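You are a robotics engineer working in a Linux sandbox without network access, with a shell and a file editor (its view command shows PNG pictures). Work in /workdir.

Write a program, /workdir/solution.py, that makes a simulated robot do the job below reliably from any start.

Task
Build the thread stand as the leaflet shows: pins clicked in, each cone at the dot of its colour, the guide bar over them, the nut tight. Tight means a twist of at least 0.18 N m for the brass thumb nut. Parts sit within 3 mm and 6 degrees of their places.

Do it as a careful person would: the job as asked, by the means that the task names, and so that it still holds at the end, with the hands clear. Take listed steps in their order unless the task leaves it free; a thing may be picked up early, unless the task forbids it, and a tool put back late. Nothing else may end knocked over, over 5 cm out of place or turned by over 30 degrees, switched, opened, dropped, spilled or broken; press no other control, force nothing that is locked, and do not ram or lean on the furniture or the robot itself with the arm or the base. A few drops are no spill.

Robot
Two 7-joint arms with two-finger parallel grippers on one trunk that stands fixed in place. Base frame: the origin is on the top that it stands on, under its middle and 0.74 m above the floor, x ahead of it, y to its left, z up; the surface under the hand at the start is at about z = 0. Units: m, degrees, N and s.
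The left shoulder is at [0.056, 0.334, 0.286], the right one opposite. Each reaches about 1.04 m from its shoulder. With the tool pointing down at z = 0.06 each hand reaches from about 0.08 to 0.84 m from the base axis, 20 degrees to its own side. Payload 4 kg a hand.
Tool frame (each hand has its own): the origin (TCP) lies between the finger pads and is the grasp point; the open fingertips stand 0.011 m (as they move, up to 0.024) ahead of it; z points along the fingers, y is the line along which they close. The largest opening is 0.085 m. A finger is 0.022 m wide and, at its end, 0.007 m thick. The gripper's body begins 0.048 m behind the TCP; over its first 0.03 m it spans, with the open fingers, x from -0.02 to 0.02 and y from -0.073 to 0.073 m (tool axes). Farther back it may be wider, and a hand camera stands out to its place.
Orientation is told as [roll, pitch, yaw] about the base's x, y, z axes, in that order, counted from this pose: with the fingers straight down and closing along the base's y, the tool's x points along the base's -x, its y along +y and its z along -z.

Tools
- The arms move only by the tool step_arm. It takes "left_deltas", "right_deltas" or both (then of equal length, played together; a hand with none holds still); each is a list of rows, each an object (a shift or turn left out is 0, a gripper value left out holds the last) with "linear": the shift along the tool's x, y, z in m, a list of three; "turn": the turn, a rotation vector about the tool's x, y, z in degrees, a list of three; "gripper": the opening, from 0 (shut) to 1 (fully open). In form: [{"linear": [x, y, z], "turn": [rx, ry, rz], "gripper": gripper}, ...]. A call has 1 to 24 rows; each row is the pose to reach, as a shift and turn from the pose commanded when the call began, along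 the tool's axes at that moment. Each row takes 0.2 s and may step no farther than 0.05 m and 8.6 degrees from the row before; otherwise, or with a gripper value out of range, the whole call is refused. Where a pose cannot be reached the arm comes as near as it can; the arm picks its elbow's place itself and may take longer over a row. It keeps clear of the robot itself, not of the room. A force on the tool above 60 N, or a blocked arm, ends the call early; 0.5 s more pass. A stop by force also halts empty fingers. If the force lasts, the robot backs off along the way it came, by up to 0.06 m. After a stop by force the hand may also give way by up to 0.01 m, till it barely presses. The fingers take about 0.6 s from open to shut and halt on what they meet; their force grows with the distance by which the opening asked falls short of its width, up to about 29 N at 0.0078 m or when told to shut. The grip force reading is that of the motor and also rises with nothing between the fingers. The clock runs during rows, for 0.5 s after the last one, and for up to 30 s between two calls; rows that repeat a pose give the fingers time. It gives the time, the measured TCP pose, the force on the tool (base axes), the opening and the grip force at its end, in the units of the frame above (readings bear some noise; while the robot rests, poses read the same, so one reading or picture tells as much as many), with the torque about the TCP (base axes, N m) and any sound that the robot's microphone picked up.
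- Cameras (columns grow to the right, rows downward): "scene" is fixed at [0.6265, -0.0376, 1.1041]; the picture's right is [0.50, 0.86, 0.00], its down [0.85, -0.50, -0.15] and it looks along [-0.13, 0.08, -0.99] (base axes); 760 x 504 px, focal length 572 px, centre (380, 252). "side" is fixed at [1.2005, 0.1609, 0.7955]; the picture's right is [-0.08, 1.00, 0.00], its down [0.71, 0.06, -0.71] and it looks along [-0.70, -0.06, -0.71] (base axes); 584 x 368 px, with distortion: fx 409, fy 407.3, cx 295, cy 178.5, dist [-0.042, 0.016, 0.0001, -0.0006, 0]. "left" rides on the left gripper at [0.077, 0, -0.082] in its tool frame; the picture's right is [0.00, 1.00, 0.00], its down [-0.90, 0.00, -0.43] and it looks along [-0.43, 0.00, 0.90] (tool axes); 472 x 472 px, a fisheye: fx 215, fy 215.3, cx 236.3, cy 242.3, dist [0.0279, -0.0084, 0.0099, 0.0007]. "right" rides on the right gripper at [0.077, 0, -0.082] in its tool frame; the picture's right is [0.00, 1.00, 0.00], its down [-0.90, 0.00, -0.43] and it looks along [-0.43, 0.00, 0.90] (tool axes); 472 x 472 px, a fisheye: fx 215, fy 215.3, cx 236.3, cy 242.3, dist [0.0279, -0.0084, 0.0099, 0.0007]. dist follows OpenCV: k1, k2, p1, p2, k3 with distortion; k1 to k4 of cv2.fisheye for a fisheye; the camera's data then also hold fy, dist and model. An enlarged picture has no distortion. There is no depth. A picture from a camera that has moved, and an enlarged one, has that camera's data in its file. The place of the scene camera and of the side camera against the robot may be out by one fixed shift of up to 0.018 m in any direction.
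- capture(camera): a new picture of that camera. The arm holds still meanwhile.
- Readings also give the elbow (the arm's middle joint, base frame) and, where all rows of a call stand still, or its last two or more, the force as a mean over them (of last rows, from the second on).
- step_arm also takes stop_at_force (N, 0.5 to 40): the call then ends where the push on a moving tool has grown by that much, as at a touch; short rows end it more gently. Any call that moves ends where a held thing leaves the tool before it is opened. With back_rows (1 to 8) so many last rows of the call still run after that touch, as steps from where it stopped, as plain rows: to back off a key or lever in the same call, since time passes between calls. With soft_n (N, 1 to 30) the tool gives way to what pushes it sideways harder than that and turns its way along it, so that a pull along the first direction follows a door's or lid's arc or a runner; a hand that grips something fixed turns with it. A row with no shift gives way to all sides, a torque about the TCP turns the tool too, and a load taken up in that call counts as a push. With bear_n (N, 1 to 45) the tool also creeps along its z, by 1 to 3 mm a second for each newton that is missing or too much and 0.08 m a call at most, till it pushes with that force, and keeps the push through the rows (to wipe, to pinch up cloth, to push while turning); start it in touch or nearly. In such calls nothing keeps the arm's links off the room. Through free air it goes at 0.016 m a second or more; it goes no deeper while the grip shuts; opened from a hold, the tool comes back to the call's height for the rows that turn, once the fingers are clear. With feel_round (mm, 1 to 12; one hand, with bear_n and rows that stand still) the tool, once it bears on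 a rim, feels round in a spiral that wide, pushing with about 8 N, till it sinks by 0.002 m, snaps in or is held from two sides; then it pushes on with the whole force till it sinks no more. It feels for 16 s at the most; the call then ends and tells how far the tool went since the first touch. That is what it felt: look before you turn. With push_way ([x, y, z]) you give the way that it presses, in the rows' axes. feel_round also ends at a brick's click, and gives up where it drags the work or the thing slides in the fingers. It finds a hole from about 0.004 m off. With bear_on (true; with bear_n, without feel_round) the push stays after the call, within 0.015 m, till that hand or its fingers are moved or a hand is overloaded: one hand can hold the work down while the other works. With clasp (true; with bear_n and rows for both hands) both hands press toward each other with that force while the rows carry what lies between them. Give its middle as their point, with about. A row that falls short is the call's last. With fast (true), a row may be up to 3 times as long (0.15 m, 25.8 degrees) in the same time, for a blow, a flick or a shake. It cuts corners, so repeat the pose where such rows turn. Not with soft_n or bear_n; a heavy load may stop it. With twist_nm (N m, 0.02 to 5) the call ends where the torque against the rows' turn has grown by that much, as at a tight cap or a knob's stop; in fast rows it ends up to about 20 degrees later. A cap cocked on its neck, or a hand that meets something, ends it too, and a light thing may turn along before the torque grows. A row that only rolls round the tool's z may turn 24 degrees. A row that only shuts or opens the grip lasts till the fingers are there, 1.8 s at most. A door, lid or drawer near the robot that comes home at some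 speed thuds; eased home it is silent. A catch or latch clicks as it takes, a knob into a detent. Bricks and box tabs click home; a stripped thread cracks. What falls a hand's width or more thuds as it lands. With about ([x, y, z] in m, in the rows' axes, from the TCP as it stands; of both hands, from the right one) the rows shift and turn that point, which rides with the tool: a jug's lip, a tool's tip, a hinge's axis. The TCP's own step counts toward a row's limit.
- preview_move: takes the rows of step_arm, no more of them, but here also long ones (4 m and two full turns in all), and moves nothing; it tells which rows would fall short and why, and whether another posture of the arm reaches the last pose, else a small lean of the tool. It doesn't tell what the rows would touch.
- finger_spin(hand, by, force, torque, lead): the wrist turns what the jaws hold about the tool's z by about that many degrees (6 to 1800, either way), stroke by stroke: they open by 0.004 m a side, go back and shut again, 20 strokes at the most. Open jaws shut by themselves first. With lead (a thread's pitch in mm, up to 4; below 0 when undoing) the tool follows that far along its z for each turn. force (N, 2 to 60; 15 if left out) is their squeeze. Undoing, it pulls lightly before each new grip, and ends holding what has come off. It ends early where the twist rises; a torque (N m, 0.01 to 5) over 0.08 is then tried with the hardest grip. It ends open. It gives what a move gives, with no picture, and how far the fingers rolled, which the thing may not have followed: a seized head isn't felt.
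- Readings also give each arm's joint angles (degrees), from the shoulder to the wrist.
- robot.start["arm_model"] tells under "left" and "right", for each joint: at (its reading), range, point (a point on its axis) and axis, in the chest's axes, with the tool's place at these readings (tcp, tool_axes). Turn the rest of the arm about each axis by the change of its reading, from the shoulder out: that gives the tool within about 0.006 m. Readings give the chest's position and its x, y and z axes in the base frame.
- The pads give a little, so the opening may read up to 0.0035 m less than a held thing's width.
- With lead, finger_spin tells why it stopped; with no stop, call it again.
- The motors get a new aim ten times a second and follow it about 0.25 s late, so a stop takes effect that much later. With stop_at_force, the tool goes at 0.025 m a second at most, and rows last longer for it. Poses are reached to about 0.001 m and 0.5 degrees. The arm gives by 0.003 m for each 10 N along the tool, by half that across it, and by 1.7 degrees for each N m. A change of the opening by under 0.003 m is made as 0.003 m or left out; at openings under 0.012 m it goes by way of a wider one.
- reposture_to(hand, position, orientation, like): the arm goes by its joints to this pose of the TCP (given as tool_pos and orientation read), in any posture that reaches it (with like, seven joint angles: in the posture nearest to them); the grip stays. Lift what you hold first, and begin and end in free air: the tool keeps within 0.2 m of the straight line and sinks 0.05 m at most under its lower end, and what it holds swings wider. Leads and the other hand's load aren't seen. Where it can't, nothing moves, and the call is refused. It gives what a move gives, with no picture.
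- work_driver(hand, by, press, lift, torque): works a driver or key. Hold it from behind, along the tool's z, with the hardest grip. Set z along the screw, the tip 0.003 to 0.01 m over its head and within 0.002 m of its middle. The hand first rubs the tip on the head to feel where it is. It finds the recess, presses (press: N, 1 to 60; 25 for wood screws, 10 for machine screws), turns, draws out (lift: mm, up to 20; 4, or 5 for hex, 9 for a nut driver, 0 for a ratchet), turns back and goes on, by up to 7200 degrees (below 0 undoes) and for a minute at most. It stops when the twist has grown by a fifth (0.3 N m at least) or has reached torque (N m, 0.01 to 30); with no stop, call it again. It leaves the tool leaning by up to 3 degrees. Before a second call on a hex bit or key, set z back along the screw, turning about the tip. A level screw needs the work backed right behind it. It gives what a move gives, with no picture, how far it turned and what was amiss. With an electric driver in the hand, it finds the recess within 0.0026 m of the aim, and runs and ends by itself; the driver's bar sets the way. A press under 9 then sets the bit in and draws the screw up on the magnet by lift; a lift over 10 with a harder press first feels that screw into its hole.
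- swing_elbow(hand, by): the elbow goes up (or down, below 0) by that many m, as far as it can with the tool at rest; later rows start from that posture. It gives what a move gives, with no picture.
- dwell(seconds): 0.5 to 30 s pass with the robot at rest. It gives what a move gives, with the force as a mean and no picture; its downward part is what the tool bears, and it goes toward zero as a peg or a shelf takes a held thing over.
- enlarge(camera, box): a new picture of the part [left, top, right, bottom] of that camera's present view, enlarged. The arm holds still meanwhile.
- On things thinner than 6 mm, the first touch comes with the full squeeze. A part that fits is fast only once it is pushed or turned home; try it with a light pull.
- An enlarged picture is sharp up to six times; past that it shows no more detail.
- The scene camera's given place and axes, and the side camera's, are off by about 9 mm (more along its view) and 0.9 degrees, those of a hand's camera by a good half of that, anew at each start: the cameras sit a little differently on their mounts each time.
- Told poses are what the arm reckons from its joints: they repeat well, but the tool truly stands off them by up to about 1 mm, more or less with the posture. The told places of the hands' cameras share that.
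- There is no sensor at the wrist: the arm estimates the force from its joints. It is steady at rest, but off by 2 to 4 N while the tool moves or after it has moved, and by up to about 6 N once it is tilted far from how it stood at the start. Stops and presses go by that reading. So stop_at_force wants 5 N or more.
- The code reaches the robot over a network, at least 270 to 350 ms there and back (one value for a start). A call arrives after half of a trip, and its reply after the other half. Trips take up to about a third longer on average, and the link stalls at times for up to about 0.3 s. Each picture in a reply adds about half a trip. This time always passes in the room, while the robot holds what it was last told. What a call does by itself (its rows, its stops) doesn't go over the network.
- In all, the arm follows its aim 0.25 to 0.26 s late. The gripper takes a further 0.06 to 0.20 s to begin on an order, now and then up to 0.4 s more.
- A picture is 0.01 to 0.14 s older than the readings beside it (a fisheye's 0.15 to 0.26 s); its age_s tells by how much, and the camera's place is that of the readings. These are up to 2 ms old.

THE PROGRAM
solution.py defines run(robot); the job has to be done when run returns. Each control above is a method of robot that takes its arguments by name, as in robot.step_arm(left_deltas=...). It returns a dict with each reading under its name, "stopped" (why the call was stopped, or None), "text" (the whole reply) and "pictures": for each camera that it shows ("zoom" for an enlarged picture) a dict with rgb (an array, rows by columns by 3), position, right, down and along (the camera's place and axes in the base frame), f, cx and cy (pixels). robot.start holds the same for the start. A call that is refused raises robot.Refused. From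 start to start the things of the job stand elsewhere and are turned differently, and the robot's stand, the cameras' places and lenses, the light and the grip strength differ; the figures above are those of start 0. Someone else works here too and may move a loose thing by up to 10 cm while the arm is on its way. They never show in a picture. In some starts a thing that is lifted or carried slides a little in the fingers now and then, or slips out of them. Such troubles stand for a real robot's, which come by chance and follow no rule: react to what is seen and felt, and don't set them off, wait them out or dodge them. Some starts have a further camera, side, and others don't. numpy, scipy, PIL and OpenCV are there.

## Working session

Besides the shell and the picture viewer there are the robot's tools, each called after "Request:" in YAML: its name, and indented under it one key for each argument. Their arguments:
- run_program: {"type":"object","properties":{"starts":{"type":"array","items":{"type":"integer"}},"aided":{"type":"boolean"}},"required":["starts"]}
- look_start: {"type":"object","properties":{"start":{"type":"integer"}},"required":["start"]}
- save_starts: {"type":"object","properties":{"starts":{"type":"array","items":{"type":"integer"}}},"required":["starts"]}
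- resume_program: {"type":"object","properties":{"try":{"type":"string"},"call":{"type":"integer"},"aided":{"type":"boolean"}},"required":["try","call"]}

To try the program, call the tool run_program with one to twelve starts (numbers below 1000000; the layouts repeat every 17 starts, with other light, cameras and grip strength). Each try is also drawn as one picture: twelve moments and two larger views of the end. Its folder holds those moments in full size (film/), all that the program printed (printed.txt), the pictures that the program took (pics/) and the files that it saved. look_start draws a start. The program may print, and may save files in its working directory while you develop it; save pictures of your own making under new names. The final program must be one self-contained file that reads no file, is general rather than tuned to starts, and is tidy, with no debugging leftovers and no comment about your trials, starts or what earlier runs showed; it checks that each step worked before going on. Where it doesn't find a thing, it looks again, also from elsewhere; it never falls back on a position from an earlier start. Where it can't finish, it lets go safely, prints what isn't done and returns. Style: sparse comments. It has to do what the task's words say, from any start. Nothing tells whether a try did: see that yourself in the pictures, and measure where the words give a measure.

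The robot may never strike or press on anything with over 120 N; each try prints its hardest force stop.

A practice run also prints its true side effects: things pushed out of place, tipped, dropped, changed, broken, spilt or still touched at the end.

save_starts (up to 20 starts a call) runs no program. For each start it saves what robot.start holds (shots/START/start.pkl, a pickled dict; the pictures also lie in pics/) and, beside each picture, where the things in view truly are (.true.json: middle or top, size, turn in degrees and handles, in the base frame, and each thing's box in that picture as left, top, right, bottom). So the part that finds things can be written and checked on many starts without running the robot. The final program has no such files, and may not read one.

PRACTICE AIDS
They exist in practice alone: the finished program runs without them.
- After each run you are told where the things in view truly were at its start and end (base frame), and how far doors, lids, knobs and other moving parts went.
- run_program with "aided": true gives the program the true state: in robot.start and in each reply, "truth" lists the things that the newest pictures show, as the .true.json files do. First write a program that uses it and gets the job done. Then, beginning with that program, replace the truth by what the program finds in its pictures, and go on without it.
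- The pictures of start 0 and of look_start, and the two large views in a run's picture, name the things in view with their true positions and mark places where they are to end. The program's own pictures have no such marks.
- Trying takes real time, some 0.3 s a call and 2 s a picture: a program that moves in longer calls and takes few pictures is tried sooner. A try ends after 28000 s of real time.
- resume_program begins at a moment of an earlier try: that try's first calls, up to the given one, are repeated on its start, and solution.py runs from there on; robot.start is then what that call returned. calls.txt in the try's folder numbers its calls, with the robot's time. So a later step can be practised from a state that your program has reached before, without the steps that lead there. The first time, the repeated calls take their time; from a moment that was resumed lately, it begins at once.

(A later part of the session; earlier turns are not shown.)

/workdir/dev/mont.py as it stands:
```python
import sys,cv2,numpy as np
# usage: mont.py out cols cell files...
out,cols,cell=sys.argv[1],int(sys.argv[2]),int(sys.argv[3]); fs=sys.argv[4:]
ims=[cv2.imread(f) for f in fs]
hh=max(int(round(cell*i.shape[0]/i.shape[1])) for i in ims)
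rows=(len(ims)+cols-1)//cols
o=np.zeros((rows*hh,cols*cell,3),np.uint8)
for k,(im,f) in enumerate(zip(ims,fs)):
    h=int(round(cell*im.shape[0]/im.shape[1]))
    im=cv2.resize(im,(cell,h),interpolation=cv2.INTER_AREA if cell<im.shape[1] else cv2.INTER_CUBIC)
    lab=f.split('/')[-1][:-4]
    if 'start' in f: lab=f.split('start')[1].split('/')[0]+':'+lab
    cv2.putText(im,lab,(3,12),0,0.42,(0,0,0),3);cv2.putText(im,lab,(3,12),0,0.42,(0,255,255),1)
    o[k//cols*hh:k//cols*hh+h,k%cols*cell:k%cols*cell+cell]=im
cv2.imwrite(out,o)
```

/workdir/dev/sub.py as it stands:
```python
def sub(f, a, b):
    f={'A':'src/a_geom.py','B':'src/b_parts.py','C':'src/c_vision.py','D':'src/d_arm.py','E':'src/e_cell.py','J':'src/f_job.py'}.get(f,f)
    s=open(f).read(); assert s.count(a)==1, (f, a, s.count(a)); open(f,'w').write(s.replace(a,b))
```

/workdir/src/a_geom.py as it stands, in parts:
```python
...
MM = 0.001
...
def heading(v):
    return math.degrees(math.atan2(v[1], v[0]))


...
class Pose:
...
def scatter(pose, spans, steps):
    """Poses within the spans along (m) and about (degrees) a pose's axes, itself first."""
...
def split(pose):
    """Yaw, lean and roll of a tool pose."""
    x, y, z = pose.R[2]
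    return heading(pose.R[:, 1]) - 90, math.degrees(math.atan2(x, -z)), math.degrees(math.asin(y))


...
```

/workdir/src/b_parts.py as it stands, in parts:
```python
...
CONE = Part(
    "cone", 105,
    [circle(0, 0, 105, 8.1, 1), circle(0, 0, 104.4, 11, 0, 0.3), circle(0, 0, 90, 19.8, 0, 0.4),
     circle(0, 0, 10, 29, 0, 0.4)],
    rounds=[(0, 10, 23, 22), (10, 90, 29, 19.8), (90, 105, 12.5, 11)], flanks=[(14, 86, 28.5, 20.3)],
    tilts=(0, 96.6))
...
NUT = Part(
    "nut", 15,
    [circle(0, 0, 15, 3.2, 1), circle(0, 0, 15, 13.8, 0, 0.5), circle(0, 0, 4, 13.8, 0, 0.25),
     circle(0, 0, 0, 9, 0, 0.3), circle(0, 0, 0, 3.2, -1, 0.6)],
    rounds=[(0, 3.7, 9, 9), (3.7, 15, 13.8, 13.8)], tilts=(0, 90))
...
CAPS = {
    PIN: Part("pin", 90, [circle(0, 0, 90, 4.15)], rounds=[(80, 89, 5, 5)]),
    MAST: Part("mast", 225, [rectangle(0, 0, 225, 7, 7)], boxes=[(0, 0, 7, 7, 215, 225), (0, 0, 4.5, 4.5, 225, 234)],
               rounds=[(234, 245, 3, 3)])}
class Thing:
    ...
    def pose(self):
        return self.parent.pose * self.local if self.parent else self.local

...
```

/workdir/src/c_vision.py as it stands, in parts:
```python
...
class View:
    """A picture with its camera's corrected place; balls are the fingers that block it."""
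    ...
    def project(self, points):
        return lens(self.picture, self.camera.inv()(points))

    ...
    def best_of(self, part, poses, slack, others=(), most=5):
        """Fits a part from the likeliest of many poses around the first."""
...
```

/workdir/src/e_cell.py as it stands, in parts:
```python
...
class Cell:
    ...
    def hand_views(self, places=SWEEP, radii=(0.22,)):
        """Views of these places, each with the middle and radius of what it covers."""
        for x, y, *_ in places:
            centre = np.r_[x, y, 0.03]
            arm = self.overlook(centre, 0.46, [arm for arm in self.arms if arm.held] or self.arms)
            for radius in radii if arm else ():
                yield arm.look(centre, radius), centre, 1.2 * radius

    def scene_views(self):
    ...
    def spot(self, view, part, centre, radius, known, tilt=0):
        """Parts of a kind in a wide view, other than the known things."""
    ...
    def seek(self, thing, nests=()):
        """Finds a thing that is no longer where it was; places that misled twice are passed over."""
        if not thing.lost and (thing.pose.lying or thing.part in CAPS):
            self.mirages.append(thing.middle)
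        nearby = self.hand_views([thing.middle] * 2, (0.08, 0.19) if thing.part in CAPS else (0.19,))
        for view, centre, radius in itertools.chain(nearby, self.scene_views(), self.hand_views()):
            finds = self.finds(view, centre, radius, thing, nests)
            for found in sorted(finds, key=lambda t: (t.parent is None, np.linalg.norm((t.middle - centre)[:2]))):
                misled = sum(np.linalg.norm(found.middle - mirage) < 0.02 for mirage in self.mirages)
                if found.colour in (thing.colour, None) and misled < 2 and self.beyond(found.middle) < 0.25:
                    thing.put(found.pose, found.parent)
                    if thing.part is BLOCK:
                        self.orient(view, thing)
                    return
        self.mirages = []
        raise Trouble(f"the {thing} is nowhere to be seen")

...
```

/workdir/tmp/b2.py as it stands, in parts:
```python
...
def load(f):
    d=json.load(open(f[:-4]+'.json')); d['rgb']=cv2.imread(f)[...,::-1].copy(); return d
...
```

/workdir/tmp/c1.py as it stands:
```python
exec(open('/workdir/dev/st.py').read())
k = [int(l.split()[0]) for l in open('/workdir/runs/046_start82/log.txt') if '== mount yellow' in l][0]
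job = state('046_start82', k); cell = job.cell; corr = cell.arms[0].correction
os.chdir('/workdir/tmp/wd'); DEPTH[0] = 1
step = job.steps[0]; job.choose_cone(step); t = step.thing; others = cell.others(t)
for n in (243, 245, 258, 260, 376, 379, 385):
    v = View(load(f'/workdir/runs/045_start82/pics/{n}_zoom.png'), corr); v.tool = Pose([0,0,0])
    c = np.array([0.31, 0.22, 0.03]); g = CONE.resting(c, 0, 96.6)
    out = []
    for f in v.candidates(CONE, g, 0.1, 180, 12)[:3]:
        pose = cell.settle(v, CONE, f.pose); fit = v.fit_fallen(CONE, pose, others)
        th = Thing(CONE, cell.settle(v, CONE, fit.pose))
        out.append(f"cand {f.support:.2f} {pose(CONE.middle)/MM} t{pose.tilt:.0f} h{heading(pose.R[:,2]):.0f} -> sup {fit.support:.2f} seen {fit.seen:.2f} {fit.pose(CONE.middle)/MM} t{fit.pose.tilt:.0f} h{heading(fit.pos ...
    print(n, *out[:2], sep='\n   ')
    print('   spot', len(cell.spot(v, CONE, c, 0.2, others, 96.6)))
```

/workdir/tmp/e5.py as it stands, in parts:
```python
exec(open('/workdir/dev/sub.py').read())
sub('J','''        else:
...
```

```bash
cat /tmp/bash_jobs.1000/beb4614fdf63/stdout /tmp/bash_jobs.1000/beb4614fdf63/stderr
```

```text
2
243 503 [310. 146.] shows ['cone[292. 236.  44.] t97 h100', 'nut[271. 246.  14.] t90 h-178', 'nut[316. 214.  34.] t90 h16']
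245 502 [309. 135.] shows ['cone[291. 238.  44.] t101 h100']
258 415 [455. 146.] shows ['cone[292. 237.  44.] t101 h101']
260 414 [257. 245.] shows ['cone[292. 238.  44.] t107 h99']
264 415 [459. 398.]  ['cone[292. 238.  44.] t103 h109']
266 414 [704. 507.]  []
268 414 [707. 247.]  []
270 414 [556. -57.]  []
275 414 [ 301. -209.]  []
277 417 [202.  -6.]  []
281 504 [310. 134.] shows ['cone[292. 237.  44.] t99 h100', 'nut[276. 210.  34.] t90 h-177', 'nut[307. 254.  14.] t90 h17']
286 503 [310. 148.] shows ['cone[292. 238.  44.] t107 h100', 'nut[303. 260.  14.] t90 h17', 'nut[316. 215.  34.] t90 h17']
298 417 [456. 145.] shows ['cone[292. 237.  44.] t101 h101', 'nut[203. 145.  14.] t90 h-124', 'nut[323. -36.  14.] t90 h61']
301 414 [257. 244.] shows ['cone[292. 237.  44.] t99 h100', 'nut[275. 243.  15.] t108 h3']
303 414 [459. 400.]  ['cone[292. 238.  44.] t109 h109']
305 417 [705. 507.]  []
307 414 [708. 247.]  []
309 415 [556. -55.]  []
314 414 [ 301. -209.]  []
316 417 [201.  -8.]  []
320 501 [309. 135.] shows ['cone[292. 237.  44.] t99 h100', 'nut[276. 210.  34.] t90 h-177']
324 500 [310. 145.] shows ['cone[292. 236.  44.] t97 h100', 'nut[231. 130.  34.] t90 h-126', 'nut[274. 228.  34.] t90 h-179', 'nut[316. 213.  34.] t90 h16', 'nut[303. 260.  14.] t90 h16']
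337 414 [455. 144.] shows ['cone[292. 238.  44.] t103 h101', 'nut[321. -35.  14.] t90 h61']
339 415 [257. 245.] shows ['cone[292. 237.  44.] t99 h100', 'nut[318. 213.  34.] t90 h17']
342 417 [458. 399.]  ['cone[292. 238.  44.] t105 h110']
345 416 [704. 506.]  []
347 414 [708. 248.]  []
349 417 [555. -57.]  []
353 417 [ 303. -208.]  ['nut[ 293. -204.   14.] t60 h-24']
355 415 [204.  -8.]  []
360 499 [310. 132.] shows ['cone[292. 238.  44.] t101 h100']
364 504 [308. 146.] shows ['cone[292. 236.  44.] t99 h100', 'nut[231. 130.  34.] t90 h-126', 'nut[271. 244.  14.] t90 h-178', 'nut[316. 215.  34.] t90 h17']
376 417 [455. 146.] shows ['cone[292. 238.  44.] t107 h101', 'nut[333. -42.  14.] t90 h60']
379 414 [256. 244.] shows ['cone[292. 237.  44.] t99 h100', 'nut[275. 236.  34.] t90 h3']
385 394 [282. 273.] shows ['cone[292. 238.  44.] t107 h100', 'nut[276. 217.  34.] t90 h3']
390 110 [281. 287.] shows ['nut[262. 199.  34.] t90 h-176']

real	9m59.183s
user	18m21.261s
sys	0m33.514s
```

```bash
cd /workdir && cat > tmp/c6.py <<'EOF'
import sys
exec(open('/workdir/tmp/c1.py').read().split('for n in')[0])
cv2.setNumThreads(1)
v = View(load('/workdir/runs/045_start82/pics/243_zoom.png'), corr); v.tool = Pose([0,0,0])
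y = cell.spot(v, CONE, np.array([0.29, 0.236, 0.03]), 0.05, others, 96.6)[0]
others = others + [y]
print([(str(o), (o.middle / MM).round()) for o in others if o.part in (CONE, NUT)])
if sys.argv[1] == 'old':
    def ff(self, part, pose, others):
        middle = pose * Pose(part.middle)
        poses = scatter(middle, [0, 3 * MM, 8 * MM, 9, 15, 0], [MM, 1.5 * MM, 2 * MM, 3, 5, 1])
        return self.best_of(part, [p * Pose(-part.middle) for p in poses], [5 * MM, 3 * MM, 4 * MM, 3, 5, 0], others, 2)
    View.fit_fallen = ff
for n in (243, 281, 286, 298, 301, 324, 337, 353, 364, 376, 385):
    v = View(load(f'/workdir/runs/045_start82/pics/{n}_zoom.png'), corr); v.tool = Pose([0,0,0])
    d = v.camera.R[:, 2]; c = v.camera.p - d * (v.camera.p[2] - 0.03) / d[2]
    t0 = time.process_time()
    print(n, [f"{(th.middle / MM).round()} t{th.pose.tilt:.0f} h{heading(th.pose.R[:, 2]):.0f}" for th in cell.spot(v, NUT, c, 0.26, others, 90)], round(time.process_time() - t0), flush=True)
EOF
export OMP_NUM_THREADS=1 OPENBLAS_NUM_THREADS=1; python3 tmp/c6.py old > tmp/o1.txt 2>&1 & python3 tmp/c6.py new > tmp/o2.txt 2>&1; wait; cat tmp/o1.txt tmp/o2.txt
```

```text
[('blue cone', array([523., 280.,  52.])), ('black cone', array([616., 351.,  52.])), ('nut', array([449., -55.,   8.])), ('red cone', array([261., 155.,  78.])), ('cone', array([292., 236.,  44.]))]
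243 [] 6
281 [] 3
286 [] 3
298 ['[323. -36.  14.] t90 h61'] 3
301 [] 2
324 ['[231. 130.  34.] t90 h-126'] 3
337 ['[324. -36.  14.] t90 h61'] 3
353 [] 2
364 ['[231. 130.  34.] t90 h-126'] 3
376 ['[333. -42.  14.] t90 h60'] 3
385 [] 6
[('blue cone', array([523., 280.,  52.])), ('black cone', array([616., 351.,  52.])), ('nut', array([449., -55.,   8.])), ('red cone', array([261., 155.,  78.])), ('cone', array([292., 236.,  44.]))]
243 [] 9
281 [] 6
286 [] 7
298 ['[203. 145.  14.] t90 h-124', '[323. -36.  14.] t90 h61'] 6
301 [] 3
324 ['[231. 130.  34.] t90 h-126'] 9
337 ['[321. -35.  14.] t90 h61'] 9
353 ['[ 293. -204.   14.] t60 h-24'] 4
364 ['[231. 130.  34.] t90 h-126'] 6
376 ['[333. -42.  14.] t90 h60'] 6
385 [] 8
```

```bash
cd /workdir && grep -l "nut.*tilt \(8\|9\|10\)[0-9]" runs/0*/log.txt; grep "spot nut.*tilt \(8\|9\|10\)[0-9]\|refind nut.*tilt \(8\|9\|10\)[0-9]" runs/0*/log.txt | head -20; cat > tmp/c7.py <<'EOF'
exec(open('/workdir/tmp/c1.py').read().split('for n in')[0])
ims=[]
for n, p in ((298,(323,-36,14)),(298,(203,145,14)),(324,(231,130,34)),(353,(293,-204,14))):
    v = View(load(f'/workdir/runs/045_start82/pics/{n}_zoom.png'), corr)
    u = v.project(np.array([p])*MM)[0].astype(int)
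    im = cv2.copyMakeBorder(v.picture['rgb'][...,::-1].copy(), 45,45,45,45, 0)[u[1]:u[1]+90, u[0]:u[0]+90]
    ims.append(cv2.resize(im,(240,240),interpolation=cv2.INTER_CUBIC))
cv2.imwrite('/workdir/tmp/m.jpg', np.hstack(ims))
EOF
python3 tmp/c7.py
```

```text
runs/025_start13/log.txt
runs/029_start27/log.txt
runs/047_start86/log.txt
runs/025_start13/log.txt:338 693s     spot nut [332.1  -58.96  13.8 ] tilt 90 dz 2.1 sup 0.76 seen 0.84 
runs/025_start13/log.txt:338 693s     spot nut [483.72 180.46  33.8 ] tilt 90 dz 1.7 sup 0.63 seen 0.25 
runs/029_start27/log.txt:361 730s     spot nut [336.4  -30.36  13.8 ] tilt 90 dz 2.0 sup 0.75 seen 0.85 
runs/047_start86/log.txt:388 777s     refind nut [ 2.41 -2.52  0.36] tilt 90 dz 0.7 sup 0.67 seen 0.67 
```

View /workdir/tmp/m.jpg

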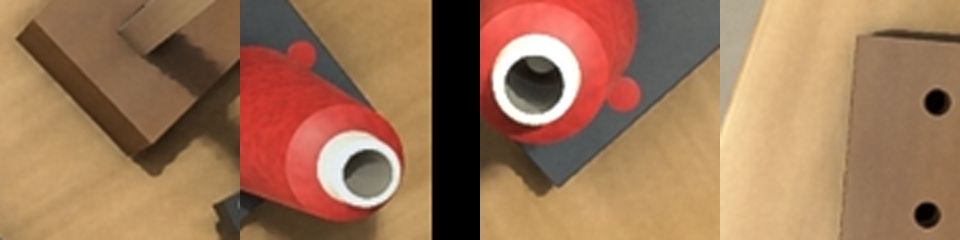

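```bash
cd /workdir && grep -v "^  c " runs/047_start86/log.txt | sed -n 1,60p | cut -c1-170; ls runs/047_start86/ | head -50
```

```text
348 676s == mount nut
348 676s -> seek nut 
350 681s     finds best_of nut [0. 0. 0.] [0. 0. 0.] sup 0.0 seen 0.0
350 681s     spot nut [465.6  -83.18   0.  ] tilt 0 dz -0.6 sup 0.95 seen 0.63 
350 681s     spot nut lying nothing
350 681s   at nut [465.6  -83.18   0.  ] 0 tilt 0
350 681s   plan left [-0.  0.  0.] hold [0. 0. 0.] [ 0.  0. 26.] [465.6  -83.18   0.  ]
355 696s     refind nut [-0.31  0.73 15.  ] tilt 180 dz -0.1 sup 0.84 seen 0.62 
355 696s   plan left [60. 65.  0.] hold [   0. -115.   -0.] [-16.63  -0.    -6.76] [465.28 -82.46  15.  ]
362 716s     refind nut [0.23 0.6  0.  ] tilt 180 dz -0.2 sup 0.91 seen 0.61 
367 724s     gauge fit nut [-0.39 -0.31 -0.44] [-0.12  0.03  0.  ] sup 0.91 seen 0.6
367 724s     gauge best_of nut [-0.72 -0.81 -1.88] [-0.38  0.21  0.  ] sup 0.91 seen 0.61
367 724s -> put_down nut
379 748s     gauge fit nut [-0.1  -0.21 -0.11] [-0.07  0.04  0.22] sup 0.81 seen 0.6
379 748s     gauge best_of nut [-0.11 -0.22 -0.12] [-0.08  0.04  0.22] sup 0.81 seen 0.6
385 761s   plan left [ 60. -25.   0.] hold [-180.   65.    0.] [-16.63   0.    21.76] [622.08 136.81  13.44]
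388 777s     refind nut [ 2.41 -2.52  0.36] tilt 90 dz 0.7 sup 0.67 seen 0.67 
393 786s     gauge fit nut [-0.13 -0.13 -0.64] [ 0.42 -0.21  0.34] sup 0.77 seen 0.56
393 786s     gauge best_of nut [ 0.07  0.05 -0.58] [ 1.23 -0.6  -0.11] sup 0.77 seen 0.56
393 786s -> put_down nut
406 811s     gauge fit nut [ 0.15  0.02 -0.02] [ 0.22 -0.19 -0.  ] sup 0.93 seen 0.55
406 811s     gauge best_of nut [ 0.15  0.02 -0.02] [ 0.22 -0.19 -0.  ] sup 0.93 seen 0.55
412 824s   plan left [-180.    0.    0.] hold [-240.    0.    0.] [ 0.  0. 26.] [678.94 190.87   1.08]
419 836s     refind nut [ 0.29  0.31 -1.08] tilt 0 dz -0.1 sup 1.0 seen 0.63 
422 841s     fetch fit nut [ 0.11 -0.14 -0.01] [ 0.    0.01 -0.  ] sup 0.03 seen 0.63
422 841s !! TROUBLE in fetch the nut is not between the fingers
422 841s -> recover nut
424 845s   plan left [60.  0.  0.] hold [0. 0. 0.] [ 0.  0. 26.] [679.23 191.18   0.  ]
428 854s     refind nut  nothing
428 854s -> seek nut
430 858s     spot nut [750.18 179.91   0.  ] tilt 0 dz -0.0 sup 0.95 seen 0.63 
430 858s     spot nut lying nothing
430 858s   at nut [750.18 179.91   0.  ] 0 tilt 0
430 858s   plan left [20.  0.  0.] hold [20.  0.  0.] [ 0.  0. 26.] [750.18 179.91   0.  ]
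432 866s     refind nut [-0.35 -0.53  0.  ] tilt 0 dz -0.6 sup 1.0 seen 0.63 
435 872s     fetch fit nut [-0.07  0.22 -0.26] [-0.04  0.14 -0.  ] sup 0.98 seen 0.63
440 886s     gauge fit nut [ 0.25 -0.15 -0.18] [0.25 0.23 0.  ] sup 0.95 seen 0.56
440 886s     gauge best_of nut [-1.19  0.15 -1.58] [ 0.37  1.42 -0.  ] sup 0.88 seen 0.56
441 886s     fit_base fit base [-0.44  0.08  0.09] [ 0.   -0.    0.02] sup 0.87 seen 0.52
442 886s     survey_host best_of stud [-0.  0.  0.] [0.26 0.85 0.  ] sup 0.61 seen 0.93
446 895s   entered [0.15 0.4  6.29] 0.3 F [-1.5 -1.1 -0.4]
447 895s     fit_base fit base [-0.03  0.07  0.03] [ 0. -0. -0.] sup 0.99 seen 0.46
451 962s     seen_in_seat best_of nut [-3.07  1.12 -0.63] [-0.   -0.17 -0.  ] sup 0.99 seen 0.63
451 962s   nut height 2.961
461 1090s   twist 0.25
466 1099s   twist 0.41
468 1100s     seen_in_seat best_of nut [-0.27 -0.92  0.84] [-0.01  0.02 -0.  ] sup 0.96 seen 0.63
468 1100s   nut height 0.84
469 1100s     fit_base fit base [-0.98 -0.34 -0.06] [-0.   -0.    0.57] sup 0.78 seen 0.09
470 1100s     seen_in_seat best_of guide bar [ 0.09 -1.33 -0.25] [-0.01 -2.77 -1.12] sup 1.0 seen 0.93
470 1100s   errors [-1.3  -3.12 -0.49] -1.071
477 1119s     fit_base fit base [-0.2  -0.43 -0.04] [ 0.   -0.    0.59] sup 0.89 seen 0.15
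478 1119s     seen_in_seat best_of guide bar [-2.99  2.56  0.01] [ 0.05 -0.45 -0.28] sup 0.98 seen 0.65
478 1119s   errors [ 0.93  0.09 -0.36] -1.355
478 1119s -> leave
calls.txt
film
film.png
log.txt
paths.jsonl
pics
printed.txt
solution.py
state0348.pkl
state0422.pkl
v350_finds_bes_nut.jpg
v350_spot_nut.jpg
v355_refind_nut.jpg
v362_refind_nutL.jpg
v367_gauge_bes_nut.jpg
v367_gauge_fit_nut.jpg
v379_gauge_bes_nut.jpg
v379_gauge_fit_nut.jpg
v388_refind_nutL.jpg
v393_gauge_bes_nut.jpg
v393_gauge_fit_nut.jpg
v406_gauge_bes_nut.jpg
v406_gauge_fit_nut.jpg
v419_refind_nut.jpg
v422_fetch_fit_nut.jpg
v428_refind_nut.jpg
v430_spot_nut.jpg
v432_refind_nut.jpg
v435_fetch_fit_nut.jpg
v440_gauge_bes_nut.jpg
v440_gauge_fit_nut.jpg
v441_fit_base_fit_base.jpg
v442_survey_host_bes_stud.jpg
v447_fit_base_fit_base.jpg
v451_seen_in_seat_bes_nut.jpg
v468_seen_in_seat_bes_nut.jpg
v469_fit_base_fit_base.jpg
v470_seen_in_seat_bes_guid.jpg
v477_fit_base_fit_base.jpg
v478_seen_in_seat_bes_guid.jpg
```

```bash
cd /workdir && grep -c . runs/047_start86/calls.txt; grep "^ *38[0-9]\|^ *36[0-9]" runs/047_start86/calls.txt | cut -c1-60 | head -30; ls runs/047_start86/pics; python3 dev/mont.py tmp/m.jpg 4 260 runs/047_start86/v388_refind_nutL.jpg runs/047_start86/v362_refind_nutL.jpg runs/047_start86/v350_spot_nut.jpg runs/047_start86/v419_refind_nut.jpg
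```

```text
445
360 794.1 s step_arm
361 796.0 s step_arm
362 797.9 s step_arm
363 799.8 s step_arm
364 801.3 s swing_elbow
365 803.4 s step_arm
366 806.0 s swing_elbow
367 807.9 s step_arm
368 809.8 s step_arm
369 811.4 s step_arm
380 832.6 s step_arm
381 834.7 s step_arm
382 835.8 s step_arm
383 836.1 s enlarge
384 837.6 s step_arm
385 841.4 s step_arm
386 841.9 s enlarge
387 843.4 s step_arm
388 845.2 s step_arm
389 850.7 s step_arm
358_zoom.json
358_zoom.png
363_zoom.json
363_zoom.png
371_zoom.json
371_zoom.png
376_zoom.json
376_zoom.png
388_zoom.json
388_zoom.png
398_zoom.json
398_zoom.png
403_zoom.json
403_zoom.png
417_zoom.json
417_zoom.png
431_zoom.json
431_zoom.png
434_zoom.json
434_zoom.png
440_zoom.json
440_zoom.png
442_zoom.json
442_zoom.png
444_zoom.json
444_zoom.png
447_zoom.json
447_zoom.png
453_zoom.json
453_zoom.png
454_zoom.json
454_zoom.png
455_zoom.json
455_zoom.png
460_zoom.json
460_zoom.png
465_zoom.json
465_zoom.png
484_zoom.json
484_zoom.png
485_zoom.json
485_zoom.png
486_zoom.json
486_zoom.png
493_zoom.json
493_zoom.png
494_zoom.json
494_zoom.png
```

View /workdir/tmp/m.jpg

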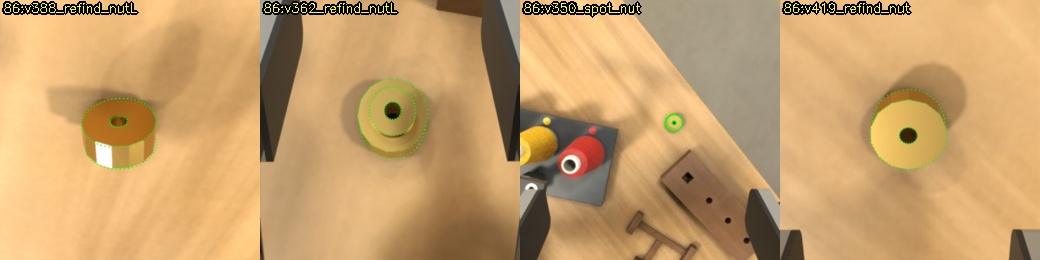

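```bash
cd /workdir && python3 - <<'EOF'
exec(open('dev/sub.py').read())
sub('E', """        for view, centre, radius in itertools.chain(nearby, self.scene_views(), self.hand_views()):
            finds = self.finds(view, centre, radius, thing, nests)
            for found in sorted(finds, key=lambda t: (t.parent is None, np.linalg.norm((t.middle - centre)[:2]))):
""", """
        def doubt(found):
            toppled = found.part not in CAPS and found.pose.lying and not found.pose.upended
            return found.parent is None, toppled, np.linalg.norm((found.middle - centre)[:2])

        for view, centre, radius in itertools.chain(nearby, self.scene_views(), self.hand_views()):
            for found in sorted(self.finds(view, centre, radius, thing, nests), key=doubt):
""")
EOF
cat src/a_geom.py; cat dev/mk.sh
```

```text
"""Builds the thread stand: pins, cone holders, cones, mast, guide bar, thumb nut."""
import itertools
import math
from contextlib import suppress
from functools import partial

import cv2
import numpy as np
from scipy import ndimage
from scipy.optimize import least_squares
from scipy.spatial import ConvexHull
from scipy.spatial.transform import Rotation

MM = 0.001
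UP = np.array([0.0, 0.0, 1.0])
HANDS = ("left", "right")
TOOL_DOWN = np.diag([-1.0, 1.0, -1.0])


class Trouble(Exception):
    """A step did not work; it may be tried again."""


def wrap(angle, period=360.0):
    return (angle + period / 2) % period - period / 2


def unit(v):
    return v / (np.linalg.norm(v, axis=-1, keepdims=True) + 1e-12)


def heading(v):
    return math.degrees(math.atan2(v[1], v[0]))


def rot(axis, degrees):
    x, y, z = axis
    k = np.array([[0.0, -z, y], [z, 0.0, -x], [-y, x, 0.0]])
    a = math.radians(degrees)
    return np.eye(3) + math.sin(a) * k + (1 - math.cos(a)) * k @ k


def tipping(axis):
    """The turn that tips the plumb line onto an axis."""
    return rot(unit(np.cross(UP, axis)), math.degrees(math.acos(unit(axis)[2])))


def turn_of(matrix):
    return Rotation.from_matrix(matrix).as_rotvec(degrees=True)


class Pose:
    def __init__(self, p, R=None):
        self.p = np.array(p, float)
        self.R = np.eye(3) if R is None else np.array(R, float)

    def __mul__(self, other):
        return Pose(self.p + self.R @ other.p, self.R @ other.R)

    def __call__(self, points):
        return np.asarray(points, float) @ self.R.T + self.p

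    def inv(self):
        return Pose(-self.R.T @ self.p, self.R.T)

    def moved(self, shift):
        return Pose(self.p + shift, self.R)

    def raised(self, dz):
        return self.moved(UP * dz)

    def nudged(self, step):
        """Shifted and turned (radians) along its own axes."""
        return self * Pose(step[:3], Rotation.from_rotvec(step[3:6]).as_matrix())

    def spun(self, degrees, point):
        """Turned about the plumb line through a point."""
        turn = rot(UP, degrees)
        return Pose(point + turn @ (self.p - point), turn @ self.R)

    def toward(self, other, share):
        turn = Rotation.from_rotvec(turn_of(self.R.T @ other.R) * share, degrees=True)
        return Pose(self.p + (other.p - self.p) * share, self.R @ turn.as_matrix())

    def gap(self, other):
        return np.linalg.norm(self.p - other.p), np.linalg.norm(turn_of(self.R.T @ other.R))

    @property
    def yaw(self):
        return heading(self.R[:, 0])

    @property
    def tilt(self):
        return math.degrees(math.acos(np.clip(self.R[2, 2], -1, 1)))

    @property
    def lying(self):
        return self.tilt > 45

    @property
    def upended(self):
        return self.tilt > 150


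def scatter(pose, spans, steps):
    """Poses within the spans along (m) and about (degrees) a pose's axes, itself first."""
    counts = [round(span / step) for span, step in zip(spans, steps)]
    ranges = [sorted(np.arange(-count, count + 1) * step, key=abs) for count, step in zip(counts, steps)]
    turns = Rotation.from_rotvec(list(itertools.product(*ranges[3:])), degrees=True).as_matrix()
    shifts = pose(list(itertools.product(*ranges[:3])))
    return [Pose(p, R) for R in pose.R @ turns for p in shifts]


def upright(p, yaw=0.0):
    return Pose(p, rot(UP, yaw))


def tool_pose(p, yaw, lean=0.0, roll=0.0):
    """Fingers down; a lean above 0 lifts the side with the camera."""
    return Pose(p, rot(UP, yaw) @ rot((1, 0, 0), roll) @ rot((0, 1, 0), lean) @ TOOL_DOWN)


def split(pose):
    """Yaw, lean and roll of a tool pose."""
    x, y, z = pose.R[2]
    return heading(pose.R[:, 1]) - 90, math.degrees(math.atan2(x, -z)), math.degrees(math.asin(y))


class Kinematics:
    """One arm's joints, for planning with the elbow up."""

    def __init__(self, start, hand):
        model = start["arm_model"][hand]
        chest = Pose(start["chest position"], np.array(start["chest axes"]).T)
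        self.at = np.array(model["at"], float)
        self.low, self.high = np.array(model["range"], float).T
        self.points = chest(model["point"])
        self.axes = unit(np.array(model["axis"], float) @ chest.R.T)
        self.tool = chest * Pose(model["tcp"], Rotation.from_matrix(np.array(model["tool_axes"]).T).as_matrix())
        self.shoulder = np.array([*self.points[0, :2], self.points[1, 2]])
        self.upper = np.linalg.norm(self.points[3] - self.points[1])
        self.fore = np.linalg.norm(self.points[5] - self.points[3])
        self.hand = np.linalg.norm(self.tool.p - self.points[5])
        self.home = np.array([0.0, 30.0, 0.0, 80.0, 0.0, 70.0, 0.0])

    def forward(self, q):
        R, t = np.eye(3), np.zeros(3)
        points, axes = np.empty((7, 3)), np.empty((7, 3))
        for i in range(7):
            points[i], axes[i] = R @ self.points[i] + t, R @ self.axes[i]
            turn = rot(axes[i], q[i] - self.at[i])
            R, t = turn @ R, turn @ (t - points[i]) + points[i]
        return Pose(t, R) * self.tool, points, axes

    def forearms(self, poses):
        """Points along the forearm for each tool pose."""
        wrists = np.array([pose.p - pose.R[:, 2] * self.hand for pose in poses])
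        way = unit(wrists - self.shoulder)
        reach = np.linalg.norm(wrists - self.shoulder, axis=1, keepdims=True)
        along = (self.upper ** 2 - self.fore ** 2 + reach ** 2) / (2 * reach)
        rise = np.sqrt(np.maximum(self.upper ** 2 - along ** 2, 0))
        elbows = self.shoulder + way * along + unit(UP - way * way[:, 2:]) * rise
        return np.stack([wrists + (elbows - wrists) * share for share in (0.15, 0.3, 0.5)], 1)

    def solve(self, pose):
        """Joint angles with the elbow up, or None where the pose is out of reach."""
        to_wrist = pose.p - pose.R[:, 2] * self.hand - self.shoulder
        reach = np.linalg.norm(to_wrist)
        if not abs(self.upper - self.fore) + 0.02 < reach < self.upper + self.fore - 0.004:
            return None
        q = self.home.copy()
        _, points, axes = self.forward(q)
        q[0] = wrap(heading(to_wrist) - heading(np.cross(axes[1], UP))) * np.sign(axes[0, 2])
        elbow = math.acos((reach ** 2 - self.upper ** 2 - self.fore ** 2) / (2 * self.upper * self.fore))
        q[1] = math.degrees(math.acos(to_wrist[2] / reach) - math.asin(self.fore * math.sin(elbow) / reach))
        q[3] = math.degrees(elbow)
        _, points, axes = self.forward(q)
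        fore, z = unit(points[5] - points[3]), pose.R[:, 2]
        q[5] = math.degrees(math.acos(np.clip(fore @ z, -1, 1)))
        q[4] = self._angle(axes[4], self.forward(q)[0].R[:, 2], z)
        now, _, axes = self.forward(q)
        q[6] = self._angle(axes[6], now.R[:, 0], pose.R[:, 0])
        return q

    @staticmethod
    def _angle(axis, a, b):
        return math.degrees(math.atan2(axis @ np.cross(a, b), a @ b - (a @ axis) * (b @ axis)))

    def margin(self, q):
        """Degrees to the nearest joint limit or stretched elbow."""
        if q is None:
            return -99.0
        return min((q - self.low).min(), (self.high - q).min(), q[3] - 15, q[5] - 5, 100 - abs(q[4]))
#!/bin/bash
cd /workdir; cat src/[a-z]_*.py > solution.py; for f in "$@"; do cat dev/$f.py >> solution.py; done; python3 -m py_compile solution.py
```

```bash
cd /workdir && cat src/d_arm.py
```

```text
FULL_OPEN = 0.085
TRUNK_RADIUS = 0.06
SHOULDER_RADIUS = 0.08
FOREARM_RADIUS = 0.05


class Arm:
    def __init__(self, cell, hand):
        self.cell, self.hand = cell, hand
        self.kin = Kinematics(cell.reply, hand)
        self.wide = View(cell.reply["pictures"][hand])
        self.mounts = [self.pose.inv() * self.wide.told]
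        self.mount = self.mounts[0]
        self.correction = np.zeros(6)
        self.calibrated = False
        self.held, self.width = None, 0.0
        self.commanded, self.agreed = self.pose, 1
        self.shunned = []

    def reading(self, name):
        return np.array(self.cell.reply[f"{self.hand}_{name}"], float)

    @property
    def pose(self):
        turn = Rotation.from_euler("xyz", self.reading("orientation"), degrees=True)
        return Pose(self.reading("tool_pos"), turn.as_matrix() @ TOOL_DOWN)

    @property
    def opening(self):
        return float(np.clip(self.reading("opening"), 0, FULL_OPEN))

    def bearing(self, point):
        return heading(np.array(point[:2]) - self.kin.shoulder[:2])

    def fingers(self, pose):
        balls = hand_balls(self.opening)
        balls = balls[balls[:, 2] > -0.08]
        return np.c_[pose(balls[:, :3]), balls[:, 3]]

    def clearance(self, poses, opening=None, skip=(), load=True):
        """For each pose, the least distance of the hand and its load from anything else; the other arm is parked."""
        balls = hand_balls(self.opening if opening is None else opening)
        if self.held and load:
            carried = self.held.part.balls.copy()
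            carried[:, :3] = self.held.local(carried[:, :3])
            balls = np.vstack([balls, carried])
        points = np.concatenate([[pose(balls[:, :3]) for pose in poses], self.kin.forearms(poses)], 1)
        radii = np.r_[balls[:, 3], [FOREARM_RADIUS] * 3]
        gaps = np.minimum(points[..., 2], self.cell.unknown_distance(points))
        for centre, radius in (([0, 0], TRUNK_RADIUS), (self.kin.shoulder[:2] * [1, -1], SHOULDER_RADIUS)):
            gaps = np.minimum(gaps, np.linalg.norm(points[..., :2] - centre, axis=-1) - radius)
        for thing in self.cell.others(self.held):
            if thing not in skip:
                corners = thing.points
                near = ((points > corners.min(0) - 0.12) & (points < corners.max(0) + 0.12)).all(-1)
                gaps[near] = np.minimum(gaps[near], thing.distance(points[near]))
        return (gaps - radii).min(1)

    def margin(self, pose):
        return self.kin.margin(self.kin.solve(pose))

    def merits(self, poses, opening, rise, skip=()):
        """How good tool poses are for joint room and clearance; below 0 where they won't do."""
        merits = np.full(len(poses), -999.0)
        for i, (pose, gap) in enumerate(zip(poses, self.clearance(poses, opening, skip, load=False))):
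            margin = min(self.margin(pose), self.margin(pose.raised(rise))) if gap > 0.5 * MM else 0
            if margin > 3:
                fails = sum(math.dist(pose.p[:2], bad.p[:2]) < 0.04 and pose.gap(bad)[1] < 25 for bad in self.shunned)
                merits[i] = 100 + min(margin, 35) + min(gap, 0.02) * 1000 - 25 * min(fails, 3)
        return merits

    def track(self, asked=None):
        """Rows count from the commanded pose, about which the readings scatter."""
        shift, turn = self.pose.gap(asked) if asked else (1, 0)
        self.agreed = min(self.agreed + 1, 4) if shift < 1.4 * MM and turn < 1 else 1
        self.commanded = (asked or self.pose).toward(self.pose, 1 / self.agreed)

    def act(self, name, **arguments):
        reply = self.cell.call(name, hand=self.hand, **arguments)
        self.track()
        return reply

    def play(self, poses, opening=None, **options):
        """Runs through the poses, a row each; True unless the robot stopped it."""
        for first in range(0, len(poses), 24):
            batch = poses[first:first + 24]
            steps = [self.commanded.inv() * pose for pose in batch]
            rows = [{"linear": step.p.round(6).tolist(), "turn": turn_of(step.R).round(4).tolist()} for step in steps]
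            if opening is not None:
                rows[0]["gripper"] = float(np.clip(opening / FULL_OPEN, 0, 1))
            stopped = self.cell.call("step_arm", **{f"{self.hand}_deltas": rows}, **options)["stopped"]
            if any(any(row["linear"] + row["turn"]) for row in rows) or options:
                self.track(None if stopped or "bear_n" in options else batch[-1])
            if self.held and (self.opening < 0.5 * self.width or "left the tool" in str(stopped)):
                thing, self.held = self.held, None
                thing.put(thing.pose, lost=True)
                raise Trouble(f"the {thing} slipped out of the fingers")
            if stopped:
                return False
        return True

    def slide(self, goal, step=0.02, **options):
        """A straight move."""
        start = self.commanded
        shift, turn = start.gap(goal)
        count = max(1, math.ceil(shift / step), math.ceil(turn / 7))
        return self.play([start.toward(goal, k / count) for k in range(1, count + 1)], **options)

    def reach(self, goal, step=0.02):
        """A straight move through free air, repeated if it falls short."""
        for _ in range(3):
            if self.slide(goal, step) and self.pose.gap(goal)[0] < 1.4 * MM and self.pose.gap(goal)[1] < 1:
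                return
        raise Trouble(f"the {self.hand} arm did not get there")

    def creep(self, goal, step, force=10):
        """A straight move that ends at a touch; True if there was none."""
        return self.slide(goal, step, stop_at_force=force)

    def bear(self, force, rows=5, sway=0.0, **options):
        """Presses down; swaying round frees a part that binds."""
        turns = np.repeat(range(0, 360, 45), 2) if sway else ()
        circuit = [self.commanded.moved(rot(UP, turn) @ [sway, 0, 0]) for turn in turns]
        down = self.commanded.R.T @ -UP
        return self.play(circuit + [self.commanded] * rows, bear_n=force, push_way=down.tolist(), **options)

    def grip(self, opening):
        self.play([self.commanded] * 2, opening)

    def route(self, goal, height, pull):
        """Up, across and down; pull draws the high part toward the middle of the reach and rights the hand."""
        start = self.commanded
        (yaw0, *tilt0), (yaw1, *tilt1) = split(start), split(goal)
        yaw0 += 360 * math.floor((self.bearing(start.p) - yaw0) / 360 + 1)
        yaw1 += 360 * math.floor((self.bearing(goal.p) - yaw1) / 360 + 1)
        corners = [np.r_[start.p, yaw0, tilt0], np.r_[goal.p, yaw1, tilt1]]
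        if height:
            above = [np.r_[c[:2], max(c[2], height), c[3:]] for c in corners]
            for corner in above:
                outward = corner[:2] - self.kin.shoulder[:2]
                corner[:2] -= unit(outward) * pull * np.sign(np.linalg.norm(outward) - 0.45)
                corner[4] *= max(0, 1 - pull / 0.1)
            corners[1:1] = above
        corners = np.array(corners)
        legs = np.diff(corners, axis=0)
        rows = np.maximum(np.linalg.norm(legs[:, :3], axis=1) / (0.03 if self.held else 0.042),
                          (np.hypot(legs[:, 3], legs[:, 4]) + abs(legs[:, 5])) / 7.5)
        marks = np.r_[0, np.cumsum(rows + 1e-6)]
        ramp = np.r_[0.3, 0.65, np.ones(max(0, math.ceil(marks[-1] - 1.9))), 0.65, 0.3]
        at = np.cumsum(ramp) / ramp.sum() * marks[-1]
        path = np.array([np.interp(at, marks, column) for column in corners.T]).T
        return [tool_pose(row[:3], *row[3:]) for row in path[:-1]] + [goal]

    def can_follow(self, path):
        joints = [self.kin.solve(pose) for pose in path]
        if min(map(self.kin.margin, joints)) < min(2, self.margin(self.pose) - 1):
            return False
        return all(a is None or b is None or abs(a - b).max() < 90 for a, b in zip(joints, joints[1:]))

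    def travel(self, goal, opening=None):
        """Goes through free air by the lowest clear route. The elbow swings low while a steeply leaning hand turns,
        so such a turn is made high up and in stages."""
        wide = max(self.opening, opening or 0)
        ends = self.clearance([self.pose, goal], wide)
        steep = min(self.pose.tilt, goal.tilt) < 140 and self.pose.gap(goal)[1] > 30
        lowest = min(self.pose.p[2], goal.p[2]) + 0.03
        heights = np.arange(0.33, 0.56, 0.03) if steep else [0, *np.arange(lowest, 0.56, 0.03)]
        best = None
        for pull, height in itertools.product((0, 0.05, 0.1, 0.15, 0.2), heights):
            path = self.route(goal, height, pull)
            way = np.array([[np.linalg.norm(pose.p - end.p) for end in (self.pose, goal)] for pose in path])
            wanted = np.minimum(self.cell.berth, (ends - 2 * MM + 0.12 * np.maximum(way - 0.03, 0)).min(1))
            lack = (wanted - self.clearance(path, wide)).max()
            if (best is None or lack < best[0]) and self.can_follow(path):
                best = lack, path
                if lack <= 0:
                    break
        if best is None or best[0] > 0.6 * self.cell.berth:
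            self.shunned.append(goal)
            raise Trouble(f"the {self.hand} arm has no clear route")
        path = best[1] + [goal]
        stage = 5 if steep else len(path)
        for first in range(0, len(path), stage):
            if not self.play(path[first:first + stage], opening):
                raise Trouble(f"the {self.hand} arm was stopped on its way")
            self.raise_elbow()
        if self.pose.gap(goal)[0] > 0.03 or self.pose.gap(goal)[1] > 15:
            raise Trouble(f"the {self.hand} arm did not get there")
        if self.agreed == 1:
            self.reach(goal)

    def raise_elbow(self):
        """Returns the elbow to the top, which the plans assume."""
        joints = self.kin.solve(self.pose)
        if joints is not None and np.linalg.norm(self.kin.forward(joints)[1][3] - self.reading("elbow")) > 0.06:
            self.act("swing_elbow", by=0.3)

    def unwind(self):
        """Passing close to the shoulder can leave the upper arm twisted round; parking undoes that."""
        if not self.held and abs(self.reading("joint angles")[2]) > 110:
            self.park()

    @property
    def park_pose(self):
        bearing = 55 * np.sign(self.kin.shoulder[1])
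        return tool_pose([*(self.kin.shoulder + rot(UP, bearing) @ [0.4, 0, 0])[:2], 0.44], bearing + 180)

    def park(self):
        goal = self.park_pose
        if self.pose.gap(goal)[0] < 0.02:
            return
        if self.pose.p[2] < 0.4:
            outward = self.pose.p[:2] - self.kin.shoulder[:2]
            spot = self.kin.shoulder[:2] + unit(outward) * np.clip(np.linalg.norm(outward), 0.3, 0.55)
            bearing = self.bearing(spot)
            self.travel(tool_pose([*spot, 0.42], bearing + np.clip((split(self.pose)[0] - bearing) % 360, 30, 330)))
        orientation = Rotation.from_matrix(goal.R @ TOOL_DOWN).as_euler("xyz", degrees=True)
        try:
            self.act("reposture_to", position=goal.p.tolist(), orientation=orientation.tolist(),
                     like=self.kin.solve(goal).tolist())
        except Trouble:
            self.travel(goal)

    def preview(self, pose):
        """The view that the camera would have from a tool pose, without its picture."""
        self.wide.camera, self.wide.balls = (pose * self.mount).nudged(self.correction), self.fingers(pose)
        return self.wide

    def look(self, points, border=0.012):
        """An enlarged picture of these points from the hand's camera."""
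        wide, points = self.preview(self.pose), np.atleast_2d(points)
        pad = wide.picture["f"] * border / np.linalg.norm(points - wide.camera.p, axis=1).min()
        picture = self.cell.enlarge(self.hand, wide, wide.project(points), pad)
        if len(self.mounts) < 30:
            self.mounts.append(self.pose.inv() * picture_pose(picture))
            turns = Rotation.from_matrix([m.R for m in self.mounts])
            self.mount = Pose(np.median([m.p for m in self.mounts], axis=0), turns.mean().as_matrix())
        view = View(picture, self.correction, wide.balls)
        view.tool = view.told * self.mount.inv()
        return view

    def aim(self, point, distance, yaw, lean):
        """The tool pose from which the camera looks straight at a point."""
        pose = tool_pose(point, yaw, lean)
        return pose.moved(-pose.R @ self.mount([0, 0, distance]))
```

```bash
cd /workdir && dev/mk.sh && awk 'length>120' solution.py; grep -n "pickle\|open(\|debug\|TODO" solution.py; python3 -m pyflakes solution.py 2>&1 | head; wc -l solution.py; mkdir -p tmp/src_049 && cp src/*.py tmp/src_049/
```

```text
python3.13: No module named pyflakes
2023 solution.py
```

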